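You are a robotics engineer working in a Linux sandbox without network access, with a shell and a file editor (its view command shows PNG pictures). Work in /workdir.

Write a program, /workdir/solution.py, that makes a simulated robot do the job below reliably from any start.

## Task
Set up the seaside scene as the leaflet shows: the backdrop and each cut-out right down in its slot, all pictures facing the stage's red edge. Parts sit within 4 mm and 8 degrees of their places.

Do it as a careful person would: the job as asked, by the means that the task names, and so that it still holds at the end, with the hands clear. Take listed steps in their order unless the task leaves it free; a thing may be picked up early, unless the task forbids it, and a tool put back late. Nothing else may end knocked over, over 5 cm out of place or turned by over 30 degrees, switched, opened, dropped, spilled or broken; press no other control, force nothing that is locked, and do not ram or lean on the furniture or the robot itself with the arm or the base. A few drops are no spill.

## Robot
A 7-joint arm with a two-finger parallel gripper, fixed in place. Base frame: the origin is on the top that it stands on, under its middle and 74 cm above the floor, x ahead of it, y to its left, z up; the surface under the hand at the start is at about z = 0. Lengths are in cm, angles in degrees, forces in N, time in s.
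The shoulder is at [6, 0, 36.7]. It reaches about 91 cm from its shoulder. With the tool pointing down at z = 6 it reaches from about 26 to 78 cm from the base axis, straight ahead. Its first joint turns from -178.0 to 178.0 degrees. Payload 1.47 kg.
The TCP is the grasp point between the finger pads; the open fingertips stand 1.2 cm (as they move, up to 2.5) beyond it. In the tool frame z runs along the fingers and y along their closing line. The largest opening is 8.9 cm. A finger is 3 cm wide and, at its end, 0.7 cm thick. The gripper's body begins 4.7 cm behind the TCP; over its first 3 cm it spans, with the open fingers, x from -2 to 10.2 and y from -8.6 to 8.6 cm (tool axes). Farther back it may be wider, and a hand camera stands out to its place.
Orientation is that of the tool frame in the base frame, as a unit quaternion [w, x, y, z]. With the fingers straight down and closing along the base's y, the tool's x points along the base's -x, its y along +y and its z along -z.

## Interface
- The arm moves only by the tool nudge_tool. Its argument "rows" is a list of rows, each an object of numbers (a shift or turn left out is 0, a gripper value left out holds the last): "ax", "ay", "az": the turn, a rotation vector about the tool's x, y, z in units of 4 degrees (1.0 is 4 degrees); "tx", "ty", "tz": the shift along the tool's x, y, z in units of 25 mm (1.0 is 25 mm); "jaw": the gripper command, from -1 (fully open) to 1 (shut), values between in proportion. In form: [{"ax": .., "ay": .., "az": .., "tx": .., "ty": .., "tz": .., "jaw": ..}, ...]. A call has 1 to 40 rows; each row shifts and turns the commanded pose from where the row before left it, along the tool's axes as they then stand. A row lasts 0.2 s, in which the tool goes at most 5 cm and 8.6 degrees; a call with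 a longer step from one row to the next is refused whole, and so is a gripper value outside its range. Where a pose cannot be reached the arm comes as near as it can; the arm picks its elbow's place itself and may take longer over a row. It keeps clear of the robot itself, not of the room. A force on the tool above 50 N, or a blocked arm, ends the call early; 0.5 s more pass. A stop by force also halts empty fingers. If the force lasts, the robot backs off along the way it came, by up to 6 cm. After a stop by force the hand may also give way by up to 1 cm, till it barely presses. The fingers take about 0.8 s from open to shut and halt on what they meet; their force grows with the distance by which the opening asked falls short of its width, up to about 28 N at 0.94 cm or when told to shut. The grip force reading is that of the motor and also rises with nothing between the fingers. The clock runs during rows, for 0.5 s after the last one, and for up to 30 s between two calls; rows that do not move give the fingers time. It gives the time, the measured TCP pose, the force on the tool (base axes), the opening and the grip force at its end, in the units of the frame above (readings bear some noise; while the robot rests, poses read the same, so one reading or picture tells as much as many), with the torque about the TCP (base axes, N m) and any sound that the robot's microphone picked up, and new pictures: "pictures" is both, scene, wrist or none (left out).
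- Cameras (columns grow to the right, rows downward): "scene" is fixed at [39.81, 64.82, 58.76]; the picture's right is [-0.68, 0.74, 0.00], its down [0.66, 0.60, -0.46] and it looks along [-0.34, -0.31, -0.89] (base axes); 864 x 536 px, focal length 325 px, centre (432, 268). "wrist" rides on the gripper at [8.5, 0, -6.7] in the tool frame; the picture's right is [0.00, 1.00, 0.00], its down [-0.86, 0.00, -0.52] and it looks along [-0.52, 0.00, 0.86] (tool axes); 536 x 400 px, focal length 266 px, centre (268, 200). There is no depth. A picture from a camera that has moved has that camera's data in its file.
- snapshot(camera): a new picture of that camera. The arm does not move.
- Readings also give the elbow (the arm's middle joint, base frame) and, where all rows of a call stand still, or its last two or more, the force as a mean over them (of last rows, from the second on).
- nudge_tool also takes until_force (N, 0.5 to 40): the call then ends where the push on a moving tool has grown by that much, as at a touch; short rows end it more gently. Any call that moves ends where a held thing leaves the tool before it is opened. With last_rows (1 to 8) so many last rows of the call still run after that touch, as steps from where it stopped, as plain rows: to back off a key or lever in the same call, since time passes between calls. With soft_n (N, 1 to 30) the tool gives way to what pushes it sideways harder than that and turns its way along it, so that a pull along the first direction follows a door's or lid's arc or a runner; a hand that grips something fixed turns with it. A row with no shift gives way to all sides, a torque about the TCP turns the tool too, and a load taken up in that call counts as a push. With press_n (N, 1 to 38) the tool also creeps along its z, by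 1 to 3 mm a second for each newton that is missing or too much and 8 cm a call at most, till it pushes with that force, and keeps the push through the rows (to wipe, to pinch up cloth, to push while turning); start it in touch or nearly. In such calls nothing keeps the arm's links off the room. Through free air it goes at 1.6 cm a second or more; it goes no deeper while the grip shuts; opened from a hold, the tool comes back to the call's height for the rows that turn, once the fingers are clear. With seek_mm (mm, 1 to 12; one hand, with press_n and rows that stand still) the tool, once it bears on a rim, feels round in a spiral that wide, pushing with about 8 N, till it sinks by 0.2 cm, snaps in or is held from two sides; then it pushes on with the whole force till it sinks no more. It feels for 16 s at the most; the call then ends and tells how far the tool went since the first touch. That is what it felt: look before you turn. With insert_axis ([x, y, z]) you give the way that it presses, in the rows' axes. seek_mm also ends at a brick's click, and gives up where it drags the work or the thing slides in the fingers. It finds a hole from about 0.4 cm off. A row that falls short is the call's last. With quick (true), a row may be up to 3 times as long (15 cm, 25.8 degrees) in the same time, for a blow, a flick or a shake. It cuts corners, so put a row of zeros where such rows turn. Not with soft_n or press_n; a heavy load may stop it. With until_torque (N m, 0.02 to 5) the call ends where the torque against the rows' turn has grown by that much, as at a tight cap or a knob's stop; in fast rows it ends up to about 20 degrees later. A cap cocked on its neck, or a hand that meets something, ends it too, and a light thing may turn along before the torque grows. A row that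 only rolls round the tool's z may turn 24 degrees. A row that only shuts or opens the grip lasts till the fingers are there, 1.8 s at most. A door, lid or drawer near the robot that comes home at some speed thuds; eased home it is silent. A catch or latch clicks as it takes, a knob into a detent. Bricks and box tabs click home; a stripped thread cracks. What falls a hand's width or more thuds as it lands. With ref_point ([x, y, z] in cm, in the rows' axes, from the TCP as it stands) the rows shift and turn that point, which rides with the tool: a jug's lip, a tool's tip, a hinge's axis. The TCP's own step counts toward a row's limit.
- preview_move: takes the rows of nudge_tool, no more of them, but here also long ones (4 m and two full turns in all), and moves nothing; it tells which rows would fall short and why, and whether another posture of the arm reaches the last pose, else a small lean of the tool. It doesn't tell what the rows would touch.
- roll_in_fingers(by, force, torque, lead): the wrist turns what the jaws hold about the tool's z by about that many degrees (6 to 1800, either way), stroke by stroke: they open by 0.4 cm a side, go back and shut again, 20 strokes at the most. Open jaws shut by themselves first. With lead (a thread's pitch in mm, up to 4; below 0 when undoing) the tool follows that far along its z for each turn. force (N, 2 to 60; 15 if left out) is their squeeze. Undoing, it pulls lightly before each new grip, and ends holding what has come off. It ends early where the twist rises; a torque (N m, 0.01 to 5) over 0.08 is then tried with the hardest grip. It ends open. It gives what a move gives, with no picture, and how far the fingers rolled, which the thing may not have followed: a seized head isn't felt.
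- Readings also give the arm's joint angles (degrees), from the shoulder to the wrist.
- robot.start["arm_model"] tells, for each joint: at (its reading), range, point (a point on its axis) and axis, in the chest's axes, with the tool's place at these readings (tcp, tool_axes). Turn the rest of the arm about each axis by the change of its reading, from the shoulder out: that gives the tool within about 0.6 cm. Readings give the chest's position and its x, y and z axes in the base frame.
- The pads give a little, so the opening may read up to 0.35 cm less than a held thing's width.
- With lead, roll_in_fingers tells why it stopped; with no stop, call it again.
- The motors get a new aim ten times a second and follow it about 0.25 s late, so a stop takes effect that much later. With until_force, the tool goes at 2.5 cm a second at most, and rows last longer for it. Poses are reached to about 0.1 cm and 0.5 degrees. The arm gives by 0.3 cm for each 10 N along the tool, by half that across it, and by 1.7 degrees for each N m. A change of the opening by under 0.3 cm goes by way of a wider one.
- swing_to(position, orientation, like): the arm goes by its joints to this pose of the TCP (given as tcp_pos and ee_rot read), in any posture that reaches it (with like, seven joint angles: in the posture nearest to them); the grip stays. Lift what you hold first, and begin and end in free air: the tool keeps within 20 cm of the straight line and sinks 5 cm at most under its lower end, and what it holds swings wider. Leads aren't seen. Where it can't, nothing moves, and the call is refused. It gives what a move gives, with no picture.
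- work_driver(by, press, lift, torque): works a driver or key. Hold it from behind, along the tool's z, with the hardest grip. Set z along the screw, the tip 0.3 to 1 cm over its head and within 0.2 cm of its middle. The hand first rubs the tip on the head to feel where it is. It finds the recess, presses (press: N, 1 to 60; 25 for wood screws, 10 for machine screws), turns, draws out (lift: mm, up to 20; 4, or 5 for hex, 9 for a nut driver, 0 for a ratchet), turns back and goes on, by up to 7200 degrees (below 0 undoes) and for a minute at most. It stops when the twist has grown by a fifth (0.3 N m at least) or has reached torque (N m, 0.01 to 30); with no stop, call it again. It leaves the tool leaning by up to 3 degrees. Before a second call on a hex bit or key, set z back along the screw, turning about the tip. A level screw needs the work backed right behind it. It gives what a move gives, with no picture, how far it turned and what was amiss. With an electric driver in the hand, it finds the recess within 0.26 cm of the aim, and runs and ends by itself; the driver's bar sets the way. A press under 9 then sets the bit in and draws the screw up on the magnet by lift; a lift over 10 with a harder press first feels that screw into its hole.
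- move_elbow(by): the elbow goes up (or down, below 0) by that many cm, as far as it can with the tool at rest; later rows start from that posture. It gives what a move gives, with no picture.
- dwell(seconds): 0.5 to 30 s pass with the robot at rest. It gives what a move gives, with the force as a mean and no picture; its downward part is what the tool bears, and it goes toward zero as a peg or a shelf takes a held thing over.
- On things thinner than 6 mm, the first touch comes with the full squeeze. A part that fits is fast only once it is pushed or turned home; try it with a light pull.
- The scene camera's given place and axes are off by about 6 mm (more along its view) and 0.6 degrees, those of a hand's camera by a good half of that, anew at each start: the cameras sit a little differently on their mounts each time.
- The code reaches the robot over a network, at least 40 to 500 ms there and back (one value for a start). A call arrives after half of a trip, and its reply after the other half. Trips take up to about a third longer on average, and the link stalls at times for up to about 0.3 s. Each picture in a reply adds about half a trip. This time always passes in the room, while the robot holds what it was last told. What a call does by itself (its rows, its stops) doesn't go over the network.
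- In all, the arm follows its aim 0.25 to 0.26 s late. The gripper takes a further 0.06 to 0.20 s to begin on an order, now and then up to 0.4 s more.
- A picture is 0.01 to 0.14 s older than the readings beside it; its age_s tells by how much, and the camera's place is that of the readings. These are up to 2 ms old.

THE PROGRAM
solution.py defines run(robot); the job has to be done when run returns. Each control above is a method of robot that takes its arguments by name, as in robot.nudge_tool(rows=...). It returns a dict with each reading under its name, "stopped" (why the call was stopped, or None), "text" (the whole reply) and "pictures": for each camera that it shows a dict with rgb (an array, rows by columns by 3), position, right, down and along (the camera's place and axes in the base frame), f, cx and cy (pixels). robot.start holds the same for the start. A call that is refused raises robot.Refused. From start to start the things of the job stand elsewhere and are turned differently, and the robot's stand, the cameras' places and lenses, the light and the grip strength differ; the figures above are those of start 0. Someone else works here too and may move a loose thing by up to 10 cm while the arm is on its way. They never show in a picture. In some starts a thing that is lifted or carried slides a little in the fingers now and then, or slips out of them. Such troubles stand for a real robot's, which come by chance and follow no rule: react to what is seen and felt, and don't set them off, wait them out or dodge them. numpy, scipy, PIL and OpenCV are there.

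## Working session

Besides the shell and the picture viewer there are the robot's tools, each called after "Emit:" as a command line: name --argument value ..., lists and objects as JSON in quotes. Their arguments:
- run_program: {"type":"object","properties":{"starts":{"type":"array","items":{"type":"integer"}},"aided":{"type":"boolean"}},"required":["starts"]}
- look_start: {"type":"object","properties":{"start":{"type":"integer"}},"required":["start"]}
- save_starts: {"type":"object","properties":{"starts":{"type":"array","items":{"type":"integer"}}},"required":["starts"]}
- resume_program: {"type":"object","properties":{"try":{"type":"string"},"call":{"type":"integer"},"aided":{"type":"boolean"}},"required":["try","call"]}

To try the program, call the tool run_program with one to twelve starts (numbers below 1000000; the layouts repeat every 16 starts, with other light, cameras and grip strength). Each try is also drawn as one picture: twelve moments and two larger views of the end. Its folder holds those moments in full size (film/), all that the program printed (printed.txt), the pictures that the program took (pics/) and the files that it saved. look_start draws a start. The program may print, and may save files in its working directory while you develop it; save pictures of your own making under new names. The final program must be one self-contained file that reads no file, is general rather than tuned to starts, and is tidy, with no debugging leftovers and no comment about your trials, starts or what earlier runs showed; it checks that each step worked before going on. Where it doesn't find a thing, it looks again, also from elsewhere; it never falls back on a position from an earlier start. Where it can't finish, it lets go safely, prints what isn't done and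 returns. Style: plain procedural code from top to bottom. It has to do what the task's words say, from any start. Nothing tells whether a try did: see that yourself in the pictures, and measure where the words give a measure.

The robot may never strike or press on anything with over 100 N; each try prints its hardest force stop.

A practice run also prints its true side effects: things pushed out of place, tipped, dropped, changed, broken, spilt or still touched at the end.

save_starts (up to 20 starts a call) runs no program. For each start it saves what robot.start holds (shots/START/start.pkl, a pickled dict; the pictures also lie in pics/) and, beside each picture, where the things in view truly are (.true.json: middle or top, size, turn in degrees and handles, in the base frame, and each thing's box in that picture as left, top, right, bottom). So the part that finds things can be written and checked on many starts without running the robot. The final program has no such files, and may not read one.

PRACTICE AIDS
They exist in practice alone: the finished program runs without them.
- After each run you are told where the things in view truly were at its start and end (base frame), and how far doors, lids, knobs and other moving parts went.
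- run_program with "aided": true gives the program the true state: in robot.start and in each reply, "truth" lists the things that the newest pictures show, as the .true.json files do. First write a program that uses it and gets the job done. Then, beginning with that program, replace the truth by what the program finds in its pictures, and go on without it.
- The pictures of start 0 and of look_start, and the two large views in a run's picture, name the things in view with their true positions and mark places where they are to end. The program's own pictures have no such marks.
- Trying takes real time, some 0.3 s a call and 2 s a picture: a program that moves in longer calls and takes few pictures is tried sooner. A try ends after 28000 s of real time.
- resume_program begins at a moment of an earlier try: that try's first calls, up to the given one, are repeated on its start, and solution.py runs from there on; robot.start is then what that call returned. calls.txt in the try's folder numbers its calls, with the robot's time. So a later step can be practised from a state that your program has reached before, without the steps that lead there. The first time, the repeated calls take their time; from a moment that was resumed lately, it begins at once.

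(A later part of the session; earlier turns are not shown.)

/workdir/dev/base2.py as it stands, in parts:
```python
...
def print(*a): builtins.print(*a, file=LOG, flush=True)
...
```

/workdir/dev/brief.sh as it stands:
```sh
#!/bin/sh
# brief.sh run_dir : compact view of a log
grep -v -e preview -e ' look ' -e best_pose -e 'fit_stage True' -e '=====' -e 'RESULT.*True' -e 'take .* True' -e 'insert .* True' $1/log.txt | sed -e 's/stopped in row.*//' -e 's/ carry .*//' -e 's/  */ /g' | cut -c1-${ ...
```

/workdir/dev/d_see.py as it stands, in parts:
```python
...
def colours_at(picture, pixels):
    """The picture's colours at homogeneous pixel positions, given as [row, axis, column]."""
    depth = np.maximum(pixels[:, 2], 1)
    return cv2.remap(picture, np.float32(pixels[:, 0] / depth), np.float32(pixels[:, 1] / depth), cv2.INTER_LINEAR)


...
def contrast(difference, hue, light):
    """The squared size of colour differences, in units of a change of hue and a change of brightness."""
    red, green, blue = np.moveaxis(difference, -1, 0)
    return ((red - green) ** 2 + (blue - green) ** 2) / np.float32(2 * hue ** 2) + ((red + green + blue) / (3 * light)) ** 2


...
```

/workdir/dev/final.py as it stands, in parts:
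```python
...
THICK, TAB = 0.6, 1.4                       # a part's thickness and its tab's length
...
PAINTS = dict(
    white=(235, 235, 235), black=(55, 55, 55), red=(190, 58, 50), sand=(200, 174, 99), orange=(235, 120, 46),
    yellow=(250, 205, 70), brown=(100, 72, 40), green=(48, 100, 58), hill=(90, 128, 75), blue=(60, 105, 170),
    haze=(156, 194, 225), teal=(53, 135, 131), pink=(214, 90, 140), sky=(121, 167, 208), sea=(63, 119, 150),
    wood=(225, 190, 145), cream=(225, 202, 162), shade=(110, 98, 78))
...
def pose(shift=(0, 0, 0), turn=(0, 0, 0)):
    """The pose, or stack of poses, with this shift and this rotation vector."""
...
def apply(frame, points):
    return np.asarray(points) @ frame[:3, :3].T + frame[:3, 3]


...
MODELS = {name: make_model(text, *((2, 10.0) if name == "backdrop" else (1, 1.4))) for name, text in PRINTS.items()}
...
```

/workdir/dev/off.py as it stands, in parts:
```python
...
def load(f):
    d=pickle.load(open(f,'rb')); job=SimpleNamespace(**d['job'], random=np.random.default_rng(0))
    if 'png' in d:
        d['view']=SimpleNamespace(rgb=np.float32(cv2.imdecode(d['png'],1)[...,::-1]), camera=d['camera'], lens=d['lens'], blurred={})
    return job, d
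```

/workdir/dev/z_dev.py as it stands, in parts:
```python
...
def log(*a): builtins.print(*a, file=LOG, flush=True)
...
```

Emit:
run_program --starts '[1,19,7,12]' --aided true

```text
start 1: the program ran to its end; ended at 918 s after 574 calls; force stops 0; side effects: none; picture: runs/017_start1/film.png
truly, at the start (base frame, cm): seaside backdrop middle [39.0, 61.0, 8.5], turned -90.0 degrees; lighthouse cut-out middle [29.5, 14.0, 6.8], turned -90.0 degrees; balloon cut-out middle [27.5, 64.5, 6.7], turned -90.0 degrees; pine tree cut-out middle [27.5, 72.0, 6.4], turned -90.0 degrees; sailing boat cut-out middle [29.5, 21.6, 5.5], turned -90.0 degrees; beach hut cut-out middle [19.5, 21.5, 5.0], turned -90.0 degrees; camper van cut-out middle [18.5, 64.5, 4.1], turned -90.0 degrees; sandcastle cut-out middle [19.5, 14.0, 4.2], turned -90.0 degrees; parasol cut-out middle [18.5, 72.0, 4.7], turned -90.0 degrees; slotted stage middle [24.0, 43.0, 2.2], turned -90.0 degrees; cut-out board middle [27.5, 43.0, 2.1], turned -90.0 degrees; seaside scene leaflet middle [53.5, 8.5, 13.3], turned -90.0 degrees
truly, at the end (base frame, cm): seaside backdrop middle [32.0, 42.9, 9.1], turned -90.0 degrees; lighthouse cut-out middle [27.1, 53.4, 7.4], turned -90.0 degrees; balloon cut-out middle [27.0, 39.4, 7.3], turned -90.0 degrees; pine tree cut-out middle [27.0, 32.4, 7.0], turned -90.0 degrees; sailing boat cut-out middle [22.0, 46.5, 6.1], turned -91.0 degrees; beach hut cut-out middle [22.0, 32.3, 5.6], turned -90.0 degrees; camper van cut-out middle [17.1, 53.4, 4.7], turned -90.0 degrees; sandcastle cut-out middle [19.5, 14.0, 4.2], turned -90.0 degrees; parasol cut-out middle [17.0, 39.4, 5.3], turned -90.0 degrees; slotted stage middle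 [24.0, 42.9, 2.2], turned -90.0 degrees; cut-out board middle [27.5, 43.0, 2.1], turned -90.0 degrees
Not done: sandcastle

start 19: the program ran to its end; ended at 683 s after 575 calls; force stops 0; side effects: none; picture: runs/017_start19/film.png
truly, at the start (base frame, cm): seaside backdrop middle [39.0, 46.0, 8.5], turned -90.0 degrees; lighthouse cut-out middle [29.5, -1.0, 6.8], turned -90.0 degrees; balloon cut-out middle [27.5, 49.5, 6.7], turned -90.0 degrees; pine tree cut-out middle [27.5, 57.0, 6.4], turned -90.0 degrees; sailing boat cut-out middle [29.5, 6.6, 5.5], turned -90.0 degrees; beach hut cut-out middle [19.5, 6.5, 5.0], turned -90.0 degrees; camper van cut-out middle [18.5, 49.5, 4.1], turned -90.0 degrees; sandcastle cut-out middle [19.5, -1.0, 4.2], turned -90.0 degrees; parasol cut-out middle [18.5, 57.0, 4.7], turned -90.0 degrees; slotted stage middle [24.0, 28.0, 2.2], turned -90.0 degrees; cut-out board middle [27.5, 28.0, 2.1], turned -90.0 degrees; seaside scene leaflet middle [54.6, -6.7, 13.3], turned -91.0 degrees
truly, at the end (base frame, cm): seaside backdrop middle [32.0, 28.1, 9.1], turned -90.0 degrees; lighthouse cut-out middle [25.0, 13.1, 4.6], turned -90.0 degrees; balloon cut-out middle [27.0, 24.5, 7.3], turned -90.0 degrees; pine tree cut-out middle [27.0, 17.5, 7.0], turned -90.0 degrees; sailing boat cut-out middle [22.0, 31.5, 6.1], turned -90.0 degrees; camper van cut-out middle [17.0, 38.6, 4.7], turned -90.0 degrees; slotted stage middle [24.0, 28.0, 2.2], turned -90.0 degrees; cut-out board middle [27.5, 28.0, 2.1], turned -90.0 degrees
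Not done: lighthouse, sandcastle

start 7: the program ran to its end; ended at 591 s after 365 calls; force stops 0; side effects: none; picture: runs/017_start7/film.png
truly, at the start (base frame, cm): seaside backdrop middle [44.0, 56.0, 8.5], turned -90.0 degrees; lighthouse cut-out middle [34.5, 9.0, 6.8], turned -90.0 degrees; balloon cut-out middle [32.5, 59.5, 6.7], turned -90.0 degrees; pine tree cut-out middle [32.5, 67.0, 6.4], turned -90.0 degrees; sailing boat cut-out middle [34.5, 16.6, 5.5], turned -90.0 degrees; beach hut cut-out middle [24.5, 16.5, 5.0], turned -90.0 degrees; camper van cut-out middle [23.5, 59.5, 4.1], turned -90.0 degrees; sandcastle cut-out middle [24.5, 9.0, 4.2], turned -90.0 degrees; parasol cut-out middle [23.5, 67.0, 4.7], turned -90.0 degrees; slotted stage middle [29.0, 38.0, 2.2], turned -90.0 degrees; cut-out board middle [32.5, 38.0, 2.1], turned -90.0 degrees
truly, at the end (base frame, cm): seaside backdrop middle [37.0, 38.0, 9.1], turned -90.0 degrees; lighthouse cut-out middle [32.0, 48.5, 7.4], turned -90.0 degrees; balloon cut-out middle [32.0, 34.5, 7.3], turned -90.0 degrees; pine tree cut-out middle [32.0, 27.5, 7.0], turned -90.0 degrees; sailing boat cut-out middle [27.0, 41.5, 6.1], turned -90.0 degrees; beach hut cut-out middle [27.0, 27.5, 5.6], turned -91.0 degrees; camper van cut-out middle [22.0, 48.6, 4.7], turned -90.0 degrees; sandcastle cut-out middle [24.5, 9.0, 4.2], turned -90.0 degrees; parasol cut-out middle [22.0, 34.5, 5.3], turned -90.0 degrees; slotted stage middle [29.0, 38.0, 2.2], turned -90.0 degrees; cut-out board middle [32.5, 38.0, 2.1], turned -90.0 degrees
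Not done: sandcastle

start 12: the program ran to its end; ended at 1185 s after 933 calls; force stops 0; side effects: none; picture: runs/017_start12/film.png
truly, at the start (base frame, cm): seaside backdrop middle [39.0, 61.0, 8.5], turned -90.0 degrees; lighthouse cut-out middle [29.5, 14.0, 6.8], turned -90.0 degrees; balloon cut-out middle [27.5, 64.5, 6.7], turned -90.0 degrees; pine tree cut-out middle [27.5, 72.0, 6.4], turned -90.0 degrees; sailing boat cut-out middle [29.5, 21.6, 5.5], turned -90.0 degrees; beach hut cut-out middle [19.5, 21.5, 5.0], turned -90.0 degrees; camper van cut-out middle [18.5, 64.5, 4.1], turned -90.0 degrees; sandcastle cut-out middle [19.5, 14.0, 4.2], turned -90.0 degrees; parasol cut-out middle [18.5, 72.0, 4.7], turned -90.0 degrees
truly, at the end (base frame, cm): seaside backdrop middle [31.9, 42.9, 9.1], turned -90.0 degrees; lighthouse cut-out middle [26.9, 53.5, 7.4], turned -90.0 degrees; balloon cut-out middle [27.1, 39.5, 7.3], turned -90.0 degrees; pine tree cut-out middle [26.8, 32.5, 7.0], turned -90.0 degrees; sailing boat cut-out middle [23.2, 38.1, 4.5], turned 147.0 degrees; beach hut cut-out middle [21.8, 32.5, 5.6], turned -91.0 degrees; camper van cut-out middle [16.9, 46.8, 5.6], turned -90.0 degrees; sandcastle cut-out middle [19.5, 14.0, 4.2], turned -90.0 degrees; parasol cut-out middle [16.9, 39.6, 5.3], turned -90.0 degrees; slotted stage middle [23.9, 43.0, 2.2], turned -90.0 degrees; cut-out board middle [27.5, 43.0, 2.1], turned -90.0 degrees
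Not done: sailing boat, sandcastle, camper van
```

```bash
cd /workdir; sed -n '/===== sandcastle/,/RESULT sandc/p' runs/017_start7/log.txt | cut -c1-160 | grep -v -e best_pose | head -20; echo; dev/brief.sh runs/017_start19 190 | sed -n '/locate lighthouse/,/RESULT lighthouse/p' | head; echo;  dev/brief.sh runs/017_start12 190 | sed -n '/locate sailing/,$p' | grep -v 'STOP' | head -60
```

```text
===== sandcastle
[262 t377 5s] look [41.69 66.5   4.98] b-0 e40 d24 tcp [33.99 63.83 18.92]
[265 t381 4s] look [41.69 66.5   4.98] b30 e58 d24 tcp [40.52 62.44 20.55]
[265 t381 9s] locate sandcastle False [41.69 66.5   4.28] | true [24.5, 9.0, 4.2] yaw -90.0 tilt 0 foot 1.3
[268 t387 5s] look [28.95 37.96  3.33] b-0 e48 d30 tcp [19.68 38.13 23.07]
[271 t391 3s] look [28.95 37.96  3.33] b-90 e72 d30 tcp [34.37 41.21 24.2 ]
[274 t395 4s] look [28.95 37.96  3.33] b90 e68 d30 tcp [35.27 30.48 22.87]
[274 t395 0s] look [31.63 31.66  7.08] b-175 e40 d24 NONE
[274 t395 0s] look [31.63 31.66  7.08] b-175 e40 d32 NONE
[274 t395 0s] look [31.63 31.66  7.08] b-145 e58 d24 NONE
[274 t395 0s] look [31.63 31.66  7.08] b-145 e58 d32 NONE
[274 t395 0s] look [31.63 31.66  7.08] b-205 e58 d24 NONE
[274 t395 0s] look [31.63 31.66  7.08] b-205 e58 d32 NONE
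[274 t395 0s] look [31.63 31.66  7.08] b-215 e35 d24 NONE
[274 t395 0s] look [31.63 31.66  7.08] b-215 e35 d32 NONE
[274 t395 0s] look [31.63 31.66  7.08] b-135 e35 d24 NONE
[274 t395 0s] look [31.63 31.66  7.08] b-135 e35 d32 NONE
      preview would fall short: row 1, 2, 3 (row 1: joint 7 at its end (1 is at the shoulder); short by 5.5 cm and 73.0 degrees; another posture
[275 t395 9s] look [31.63 31.66  7.08] b-230 e45 d24 NONE
[275 t395 0s] look [31.63 31.66  7.08] b-230 e45 d32 NONE

[195 t255 17s] locate lighthouse True [29.47 -0.93 6.94] | true [29.5, -1.0, 6.8] yaw -90.0 tilt 0 foot 1.3
[222 t257 31s] plan lighthouse 1 goals grip [-0. -0.66 9.75] w 0.6 tilt 24 depth 0.6 goal [26.91 38.49 3.39] r[-0. 0. 0.2]
[232 t285 4s] move STOP [25.08 18.28 16.91] want [24.91 37.83 17.04] F [-0.6, -1.1, -0.5] gap 0.01 
[267 t305 21s] locate lighthouse False [29.47 -0.93 6.94] | true [25.0, 13.1, 4.6] yaw -90.0 tilt 73 foot 0.7
[293 t339 21s] locate lighthouse True [24.94 13.16 4.68] | true [25.0, 13.1, 4.6] yaw -90.0 tilt 73 foot 0.7
[293 t339 45s] search lighthouse True around [25.1 20.2 24.45]
[294 t341 3s] plan lighthouse 1 goals NONE
[294 t341 39s] plan lighthouse 28 goals NONE
RESULT lighthouse False

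[265 t340 6s] locate sailing boat True [29.43 21.5 5.6 ] | true [29.5, 21.6, 5.5] yaw -90.0 tilt 0 foot 1.3
[288 t342 14s] plan sailing boat 1 goals grip [ 0. -0.12 6.19] w 0.6 tilt 12 depth 1.4 goal [21.85 46.58 3.35] r[ 0. 0. -0.4]
[302 t369 5s] lower [22.04 46.43 4.65] r[ 0.2 0. -0.3] gap 0.59 F [-0.3, -0.6, 1.0] | true [22.1, 46.5, 7.5] yaw -90.0 tilt 0 foot 3.3
[305 t375 5s] lower [20.5 46.25 4.86] r[12. -0.2 -0.2] gap 0.59 F [-0.9, 0.1, 1.4] | true [20.5, 45.7, 7.7] yaw -90.0 tilt 12 foot 3.0
[308 t380 5s] lower [20.64 46.98 4.88] r[-12.2 0.1 -0.5] gap 0.59 F [0.0, 0.0, 0.8] | true [20.7, 47.7, 7.7] yaw -90.0 tilt 12 foot 2.9
[309 t381 19s] feel_tab FELT tab [20.62 46.63 5.05] mid [20.64 47.54 9.2 ] r[-12.49 0.21 -0.47] | true [20.6, 47.6, 9.1] yaw -90.0 tilt 12 foot 4.4
[312 t386 4s] lower [21.89 46.6 4.57] r[ 0.1 0.1 -0.4] gap 0.59 F [0.4, 0.4, 0.7] | true [21.9, 46.7, 7.4] yaw -90.0 tilt 0 foot 3.1
[313 t388 3s] lower [21.89 46.63 4.52] r[ 0.1 0.1 -0.4] gap 0.59 F [0.3, 0.6, -0.2] | true [21.9, 46.7, 7.3] yaw -90.0 tilt 1 foot 3.0
[317 t393 5s] lower [21.84 46.95 4.76] r[ 0.2 0. -0.4] gap 0.59 F [0.4, -0.3, 0.3] | true [21.9, 47.0, 7.6] yaw -90.0 tilt 1 foot 3.3
[321 t399 4s] lower [21.8 46.2 4.74] r[-0.2 -0.3 -0.4] gap 0.59 F [-0.6, 0.2, 0.2] | true [21.8, 46.2, 7.5] yaw -90.0 tilt 1 foot 3.2
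[325 t404 4s] lower [22.14 46.56 4.74] r[ 0.2 0.2 -0.4] gap 0.59 F [1.4, 0.1, 0.9] | true [22.2, 46.6, 7.6] yaw -90.0 tilt 1 foot 3.3
[329 t410 4s] lower [21.44 46.69 4.76] r[ 0.2 0.2 -0.4] gap 0.59 F [-0.9, 0.0, 0.6] | true [21.5, 46.7, 7.6] yaw -90.0 tilt 1 foot 3.3
[333 t415 5s] lower [21.78 47.23 4.76] r[-0.1 0.1 -0.3] gap 0.59 F [0.1, -0.6, 0.8] | true [21.8, 47.3, 7.6] yaw -90.0 tilt 1 foot 3.3
[337 t421 4s] lower [21.93 45.93 4.72] r[ 0.4 -0. -0.3] gap 0.59 F [0.8, -0.5, 0.4] | true [22.0, 45.9, 7.5] yaw -90.0 tilt 1 foot 3.3
[341 t426 4s] lower [21.97 46.98 4.76] r[-0.3 -0.1 -0.2] gap 0.59 F [-0.6, -0.8, 0.0] | true [21.9, 47.0, 7.6] yaw -90.0 tilt 1 foot 3.3
[345 t432 4s] lower [21.55 46.18 4.75] r[ 0. 0.2 -0.3] gap 0.59 F [-0.2, -1.0, 1.0] | true [21.5, 46.2, 7.6] yaw -90.0 tilt 1 foot 3.3
[349 t438 4s] lower [22.14 46.24 4.77] r[ 0.3 -0.1 -0.3] gap 0.59 F [0.8, -0.5, 1.2] | true [22.1, 46.3, 7.6] yaw -90.0 tilt 1 foot 3.3
[353 t443 3s] lower [21.47 47.03 4.76] r[ 0. 0.2 -0.3] gap 0.59 F [-0.2, -0.8, 0.0] | true [21.5, 47.1, 7.6] yaw -90.0 tilt 1 foot 3.3
[357 t449 4s] lower [22.48 46.64 4.74] r[ 0.1 0.1 -0.3] gap 0.59 F [0.2, -0.2, -0.4] | true [22.5, 46.7, 7.6] yaw -90.0 tilt 1 foot 3.3
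[361 t454 4s] lower [21.33 46.54 4.74] r[ 0.1 0.1 -0.5] gap 0.59 F [-0.2, -0.4, 1.1] | true [21.3, 46.5, 7.6] yaw -90.0 tilt 1 foot 3.3
[365 t460 5s] lower [21.68 47.68 4.78] r[-0.2 -0.3 -0.5] gap 0.59 F [-0.8, 0.6, 0.3] | true [21.6, 47.7, 7.6] yaw -90.0 tilt 1 foot 3.3
[369 t466 4s] lower [21.88 45.5 4.72] r[ 0.3 0.1 -0.5] gap 0.59 F [-0.4, -0.7, 1.0] | true [21.9, 45.5, 7.5] yaw -90.0 tilt 1 foot 3.2
[370 t467 185s] insert sailing boat False
[371 t469 4s] lower [21.73 45.54 4.7 ] r[ 0.3 0.1 -0.5] gap 0.59 F [-0.3, -0.3, 0.3] | true [21.7, 45.5, 7.5] yaw -90.0 tilt 1 foot 3.2
[389 t485 12s] locate sailing boat False [29.43 21.5 5.6 ] | true [21.9, 47.3, 6.9] yaw -93.0 tilt 26 foot 1.9
[404 t514 17s] locate sailing boat True [14.72 53.92 6.48] | true [21.9, 47.3, 6.9] yaw -93.0 tilt 26 foot 1.9
[404 t514 43s] search sailing boat True around [21.83 44.37 18.7 ]
[405 t516 1s] plan sailing boat 1 goals NONE
[405 t516 2s] plan sailing boat 28 goals NONE
RESULT sailing boat False
[411 t525 9s] locate sandcastle False [36.42 71.15 4.3 ] | true [19.5, 14.0, 4.2] yaw -90.0 tilt 0 foot 1.3
[434 t554 20s] locate sandcastle False [25.9 36.59 6.8 ] | true [19.5, 14.0, 4.2] yaw -90.0 tilt 0 foot 1.3
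[473 t586 22s] locate sandcastle True [15.72 56.01 2.67] | true [19.5, 14.0, 4.2] yaw -90.0 tilt 0 foot 1.3
[473 t586 99s] search sandcastle True around [23.8 43.06 3.35]
[474 t589 2s] plan sandcastle 1 goals NONE
[474 t589 37s] plan sandcastle 30 goals NONE
RESULT sandcastle False
[504 t626 40s] locate parasol True [18.43 72.05 4.8 ] | true [18.5, 72.0, 4.7] yaw -90.0 tilt 0 foot 1.3
[509 t627 6s] plan parasol 1 goals grip [-0. -0.12 4.09] w 0.6 tilt 12 depth 1.4 goal [16.78 39.6 3.35] r[ 0. 0. -0.3]
[523 t650 5s] lower [16.82 39.66 4.58] r[ 0.1 -0.2 -0.3] gap 0.61 F [-0.3, -0.1, -0.8] | true [16.8, 39.7, 6.6] yaw -90.0 tilt 0 foot 3.1
[524 t652 2s] lower [16.81 39.58 4.44] r[-0.2 -0.4 -0.4] gap 0.61 F [1.9, -2.4, -0.5] | true [16.8, 39.6, 6.4] yaw -90.0 tilt 1 foot 3.0
[527 t657 5s] lower [15.43 39.27 4.93] r[12. 0.4 -0.5] gap 0.61 F [-0.6, -0.8, 0.4] | true [15.4, 38.9, 6.9] yaw -91.0 tilt 12 foot 2.9
[530 t663 3s] lower [15.63 39.93 4.94] r[-11.9 -0. -0.4] gap 0.61 F [0.4, -1.3, 0.3] | true [15.7, 40.4, 6.9] yaw -90.0 tilt 12 foot 3.0
[531 t664 21s] feel_tab FELT tab [15.6 39.66 5.15] mid [15.6 40.39 8.52] r[-12.14 -0.04 -0.41] | true [15.6, 40.4, 8.5] yaw -90.0 tilt 12 foot 4.5
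[534 t669 5s] lower [16.89 39.6 4.53] r[-0.2 0. -0.3] gap 0.61 F [-0.9, 0.5, -0.1] | true [16.9, 39.6, 6.5] yaw -90.0 tilt 0 foot 3.1
[535 t671 3s] lower [16.83 39.57 3.42] r[ 0.4 -0.2 -0.3] gap 0.61 F [1.7, -0.7, -0.9] | true [16.8, 39.6, 5.4] yaw -90.0 tilt 1 foot 1.9
[547 t684 7s] is_seated parasol True | true [16.9, 39.6, 5.3] yaw -90.0 tilt 0 foot 1.9
[580 t692 17s] locate camper van True [18.4 64.51 4.12] | true [18.5, 64.5, 4.1] yaw -90.0 tilt 0 foot 1.3
[581 t694 8s] plan camper van 1 goals NONE
[645 t694 70s] plan camper van 30 goals grip [0. 0.86 3.45] w 0.6 tilt 24 depth 1.4 goal [16.84 46.63 3.35] r[ 0. 0. -0.5]
[661 t750 5s] lower [16.81 46.74 4.6 ] r[-0.2 -0.3 -0.6] gap 0.56 F [0.7, -1.5, 0.4] | true [16.8, 46.7, 6.0] yaw -91.0 tilt 0 foot 3.2
[662 t751 4s] lower [16.83 46.66 3.37] r[-0.1 -0.1 -0.4] gap 0.56 F [2.2, 0.0, 1.4] | true [16.8, 46.6, 4.7] yaw -90.0 tilt 0 foot 1.9
[682 t765 13s] locate camper van True [16.75 46.68 4.64] | true [16.8, 46.6, 4.7] yaw -90.0 tilt 3 foot 1.9
[683 t766 3s] plan camper van 1 goals NONE
[685 t766 15s] plan camper van 30 goals grip [0. 0. 3.25] w 0.6 tilt 3 depth 1.4 goal [21.8 46.59 3.35] r[ 0. 0. -0.4]
[698 t792 4s] lower [21.79 46.7 5.55] r[-0.1 0.2 -0.4] gap 0.59 F [0.3, -0.1, 0.3] | true [21.8, 46.6, 6.1] yaw -90.0 tilt 0 foot 3.3
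[701 t797 4s] lower [20.7 46.39 5.79] r[12.2 -0.1 -0.3] gap 0.59 F [1.0, 0.8, 0.2] | true [20.7, 46.2, 6.3] yaw -90.0 tilt 12 foot 3.0
[704 t802 4s] lower [20.57 46.82 5.76] r[-11.9 -0.2 -0.5] gap 0.59 F [0.5, -0.4, 0.4] | true [20.6, 46.9, 6.3] yaw -91.0 tilt 12 foot 3.0
[705 t803 18s] feel_tab FELT tab [20.56 46.34 5.01] mid [20.57 46.9 7.72] r[-11.58 0.16 -0.49] | true [20.6, 46.8, 7.7] yaw -90.0 tilt 13 foot 4.4
[708 t808 6s] lower [21.83 46.61 3.37] r[-0.2 -0.2 -0.5] gap 0.59 F [3.2, 1.2, 0.1] | true [21.8, 46.5, 4.7] yaw -90.0 tilt 1 foot 1.9
```

```bash
cd /workdir; cat > /tmp/n.py <<'E'
from off import *
for run in sorted(glob.glob('runs/017_*')):
    D=np.loadtxt(run+'/moves.txt'); cmd=None; E=[]
    for row in D:
        before,goal,tool=row[3:].reshape(3,4,4)
        if cmd is None: cmd=before
        cmd=cmd@inv(before)@goal
        E.append((row[0],row[1],row[2],*(tool[:3,3]-cmd[:3,3]),*(tool[:3,3]-goal[:3,3]),norm(goal[:3,3]-before[:3,3])))
        if not row[2]: cmd=tool
    E=np.array(E); ok=E[:,2]>0
    print(run,'err to goal rms',np.sqrt((E[ok,6:9]**2).mean(0)), 'short moves',np.sqrt((E[ok&(E[:,9]<4),6:9]**2).mean(0)))
    if run.endswith('12'):
        for e in E[(E[:,0]>294)&(E[:,0]<335)]: print(e)
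E
dev/py /tmp/n.py
```

```text
runs/017_start1 err to goal rms [0.07 0.08 0.07] short moves [0.06 0.07 0.06]
runs/017_start12 err to goal rms [0.11 0.1  0.11] short moves [0.08 0.08 0.08]
[295.   358.8    1.     0.02  -0.11   0.09   0.09  -0.17   0.08   1.98]
[296.   359.9    1.    -0.12  -0.14   0.07  -0.07  -0.14   0.03   2.47]
[297.   361.2    1.    -0.1    0.06  -0.06  -0.02   0.13  -0.06   9.74]
[298.   363.8    1.    -0.15   0.31  -0.11  -0.03   0.29  -0.06  24.94]
[299.   364.7    1.    -0.2    0.29  -0.01  -0.05   0.04   0.08   2.04]
[300.   365.7    1.    -0.25   0.25  -0.    -0.08  -0.01   0.05   0.05]
[301.   366.6    1.    -0.13   0.17   0.08   0.07  -0.09   0.12   0.32]
[302.   369.4    0.     0.07   0.03   1.31   0.24  -0.19   1.3    3.64]
[303.   370.6    1.     0.02   0.1    0.04   0.02   0.1    0.04   2.1 ]
[304.   371.8    1.    -0.12  -0.06   0.05  -0.12  -0.1    0.03   2.19]
[305.   374.7    0.    -0.16  -0.06   0.93  -0.12  -0.05   0.9    3.76]
[306.   375.7    1.    -0.02  -0.1   -0.2   -0.02  -0.1   -0.2    1.5 ]
[307.   377.5    1.     0.11   0.03  -0.14   0.12   0.07  -0.05   3.58]
[308.   380.4    0.     0.09   0.09   0.81   0.05   0.11   0.92   3.72]
[309.   381.4    1.    -0.01  -0.04  -0.06  -0.01  -0.04  -0.06   1.5 ]
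[310.   382.9    1.    -0.05  -0.11  -0.15  -0.04  -0.09  -0.13   2.24]
[311.   383.9    1.    -0.02  -0.07  -0.15   0.    -0.01  -0.07   0.26]
[312.   386.3    0.     0.04  -0.07   1.12   0.07  -0.01   1.22   3.58]
[313.   387.7    0.     0.07   0.02   1.17   0.07   0.02   1.17   1.23]
[314.   388.9    1.    -0.07  -0.04  -0.02  -0.07  -0.04  -0.02   2.23]
[315.   389.9    1.    -0.05  -0.03   0.02  -0.02  -0.01   0.02   0.51]
[316.   390.8    1.    -0.01   0.08   0.02   0.02   0.1    0.01   0.44]
[317.   393.2    0.     0.01   0.02   1.42   0.03   0.02   1.41   3.61]
[318.   394.4    1.    -0.06   0.01   0.09  -0.06   0.01   0.09   2.  ]
[319.   395.4    1.    -0.03   0.03   0.11  -0.01   0.03   0.07   0.58]
[320.   396.3    1.    -0.1    0.1    0.08  -0.07   0.08   0.01   0.48]
[321.   398.9    0.    -0.08   0.04   1.46  -0.03   0.     1.39   3.61]
[322.   400.     1.    -0.08   0.07  -0.13  -0.08   0.07  -0.13   2.01]
[323.   401.     1.    -0.14   0.06  -0.07  -0.11   0.03  -0.02   0.64]
[324.   401.9    1.    -0.05   0.07  -0.1    0.02   0.03  -0.05   0.45]
[325.   404.4    0.    -0.02   0.01   1.32   0.05  -0.05   1.39   3.58]
[326.   405.6    1.    -0.04  -0.12  -0.07  -0.04  -0.12  -0.07   2.01]
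[327.   406.5    1.     0.    -0.14  -0.03   0.02  -0.09  -0.01   0.63]
[328.   407.5    1.     0.01  -0.11  -0.16   0.02  -0.03  -0.13   0.44]
[329.   409.9    0.    -0.03  -0.03   1.34  -0.04   0.07   1.41   3.55]
[330.   410.9    1.     0.21   0.09   0.03   0.21   0.09   0.03   2.  ]
[331.   411.8    1.     0.16   0.06   0.02   0.07   0.03   0.     0.55]
[332.   412.7    1.     0.23  -0.03   0.14   0.12  -0.08   0.12   0.74]
[333.   415.4    0.     0.15  -0.03   1.47  -0.02  -0.04   1.41   3.65]
[334.   416.3    1.    -0.09  -0.04  -0.04  -0.09  -0.04  -0.04   2.  ]
runs/017_start19 err to goal rms [0.08 0.08 0.07] short moves [0.06 0.07 0.06]
runs/017_start7 err to goal rms [0.07 0.05 0.05] short moves [0.07 0.05 0.05]
```

```bash
cd /workdir/dev; cat > ev.py <<'E'
from off import *
import re
def terms(job, model, P, view, level=0):
    """paint, edge, structure for one pose"""
    samples=model.levels[level]; in_camera=inv(view.camera@job.mount)@P[None]
    eye=np.float32(-np.einsum("nij,ni->nj", in_camera[:, :3, :3], in_camera[:, :3, 3]))
    img=cv2.GaussianBlur(view.rgb,(0,0),5*samples.blur)/job.tint
    tp=np.float32(view.lens@in_camera[:,:3]); face=np.sign(eye[:,:1])*THICK/2
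    col=lambda pts,pl: colours_at(img, tp[...,1:3]@pts.T+tp[...,3:]+tp[...,:1]*pl[:,None])
    found=col(samples.points,face); wanted=np.where(face[:,None]<0,samples.colours,np.float32(PAINTS['wood']))
    f=found*(wanted.mean((1,2))/(found.mean((1,2))+1))[:,None,None]
    paint=(1/(1+contrast(f-wanted,np.where(face<0,22,10),55))).mean(1)
    ws=eye[:,1:]@samples.normals.T>(samples.rim*samples.normals).sum(1)
    i,o=(col(samples.rim+np.float32(s*samples.blur)*samples.normals,np.where(ws,-face,face)) for s in(-.8,.8))
    edge=1-(1/(1+contrast(np.log((i+8)/(o+8)),.06,.25))).mean(1)
    a=f-f.mean(1,keepdims=True); b=wanted-wanted.mean(1,keepdims=True)
    st=1-contrast(a-b,22,55).mean(1)/(contrast(a,22,55).mean(1)+contrast(b,22,55).mean(1)+1e-3)
    return np.array([paint[0],edge[0],st[0],face[0,0]])
def true_pose(d,name):
    t=next(t for n,t in d['truth'].items() if name in n)
    return t
if __name__=='__main__':
  for run in sorted(glob.glob('/workdir/runs/017_*')):
    L=open(run+'/log.txt').read().splitlines(); looks=[]; print(run)
    for k,l in enumerate(L):
        m=re.match(r'\[(\d+) .*\] look .* tcp',l)
        if m: looks.append(int(m.group(1)))
        m=re.match(r'\[(\d+) .*\] (locate|is_seated) (.*?) (True|False)',l)
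        if m and len(looks)>1:
            name=m.group(3); bp=[x for x in L[max(0,k-4):k] if 'best_pose '+name in x]
            if not bp: continue
            b=bp[-1] if m.group(2)=='locate' else bp[0]
            v=[float(x) for x in re.findall(r'-?\d+\.?\d*',b.split(name)[1])]
            P=pose(v[:3],v[3:6]); out=[]
            for i in looks[-2:]:
                job,d=load(f'{run}/view_{i:04d}.pkl'); out.append(terms(job,MODELS[name],P,d['view']))
            t=true_pose(d,name); err=norm(apply(P,(0,0,(MODELS[name].height-TAB)/2))-t['centre'])
            if err>0.6 or v[6]<0.27: print(f"  {m.group(2)[:4]} {name[:8]:8} err {err:5.1f} s {v[6]:.2f}",*out)
E
./py ev.py
```

```text
/workdir/runs/017_start1
  is_s sailing  err   0.1 s 0.17 [ 0.41  0.53  0.74 -0.3 ] [ 0.38  0.5   0.58 -0.3 ]
  loca sandcast err  59.7 s 0.10 [ 0.34  0.23  0.17 -0.3 ] [ 0.31  0.47  0.02 -0.3 ]
  loca sandcast err  23.0 s 0.08 [ 0.26  0.25 -0.13 -0.3 ] [ 0.35  0.32 -0.04 -0.3 ]
  loca sandcast err  29.9 s 0.15 [0.46 0.46 0.   0.3 ] [0.43 0.31 0.   0.3 ]
  loca sandcast err  29.5 s 0.17 [0.45 0.46 0.   0.3 ] [0.44 0.41 0.   0.3 ]
  loca sandcast err  29.4 s 0.20 [0.44 0.6  0.   0.3 ] [0.43 0.46 0.   0.3 ]
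  is_s parasol  err   0.2 s 0.22 [ 0.52  0.54  0.88 -0.3 ] [ 0.46  0.48  0.81 -0.3 ]
/workdir/runs/017_start12
  loca sailing  err  26.2 s 0.04 [ 0.17  0.17  0.16 -0.3 ] [ 0.2   0.35 -0.04 -0.3 ]
  loca sailing  err   9.8 s 0.20 [0.47 0.48 0.   0.3 ] [0.39 0.59 0.   0.3 ]
  loca sandcast err  59.7 s 0.09 [ 0.36  0.21  0.19 -0.3 ] [ 0.32  0.42 -0.02 -0.3 ]
  loca sandcast err  23.0 s 0.08 [ 0.37  0.27  0.   -0.3 ] [ 0.34  0.24 -0.04 -0.3 ]
  loca sandcast err  42.2 s 0.23 [0.51 0.67 0.   0.3 ] [0.43 0.44 0.   0.3 ]
  loca camper v err   0.1 s 0.26 [ 0.58  0.54  0.77 -0.3 ] [ 0.57  0.52  0.77 -0.3 ]
  loca camper v err   3.0 s 0.04 [ 0.17  0.29 -0.28 -0.3 ] [ 0.17  0.23 -0.01 -0.3 ]
  loca camper v err   2.6 s 0.24 [ 0.71  0.76  0.84 -0.3 ] [ 0.18  0.12 -0.12 -0.3 ]
  loca camper v err   1.7 s 0.21 [ 0.67  0.68  0.83 -0.3 ] [ 0.19  0.15 -0.11 -0.3 ]
  loca camper v err   2.1 s 0.25 [ 0.66  0.76  0.82 -0.3 ] [ 0.27  0.29  0.05 -0.3 ]
  loca camper v err   2.3 s 0.25 [ 0.66  0.77  0.81 -0.3 ] [ 0.22  0.24  0.01 -0.3 ]
  loca camper v err   2.5 s 0.25 [ 0.7   0.74  0.83 -0.3 ] [ 0.22  0.26 -0.03 -0.3 ]
/workdir/runs/017_start19
  loca lighthou err  15.2 s 0.05 [ 0.21  0.25  0.11 -0.3 ] [ 0.28  0.24  0.04 -0.3 ]
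  is_s sailing  err   0.1 s 0.23 [ 0.44  0.62  0.79 -0.3 ] [ 0.43  0.6   0.7  -0.3 ]
  loca sandcast err  59.6 s 0.09 [ 0.37  0.22  0.22 -0.3 ] [ 0.31  0.39 -0.05 -0.3 ]
  loca sandcast err  22.5 s 0.08 [ 0.34  0.25 -0.09 -0.3 ] [ 0.32  0.31 -0.09 -0.3 ]
  loca sandcast err  43.0 s 0.25 [0.52 0.48 0.   0.3 ] [0.53 0.63 0.   0.3 ]
/workdir/runs/017_start7
  is_s sailing  err   0.1 s 0.25 [ 0.5   0.61  0.79 -0.3 ] [ 0.46  0.58  0.67 -0.3 ]
  loca sandcast err  59.7 s 0.09 [ 0.36  0.24  0.19 -0.3 ] [ 0.31  0.41 -0.01 -0.3 ]
  loca sandcast err  21.5 s 0.09 [ 0.3   0.25 -0.01 -0.3 ] [ 0.34  0.36 -0.01 -0.3 ]
  loca sandcast err  42.7 s 0.25 [0.54 0.54 0.   0.3 ] [0.5  0.54 0.   0.3 ]
```

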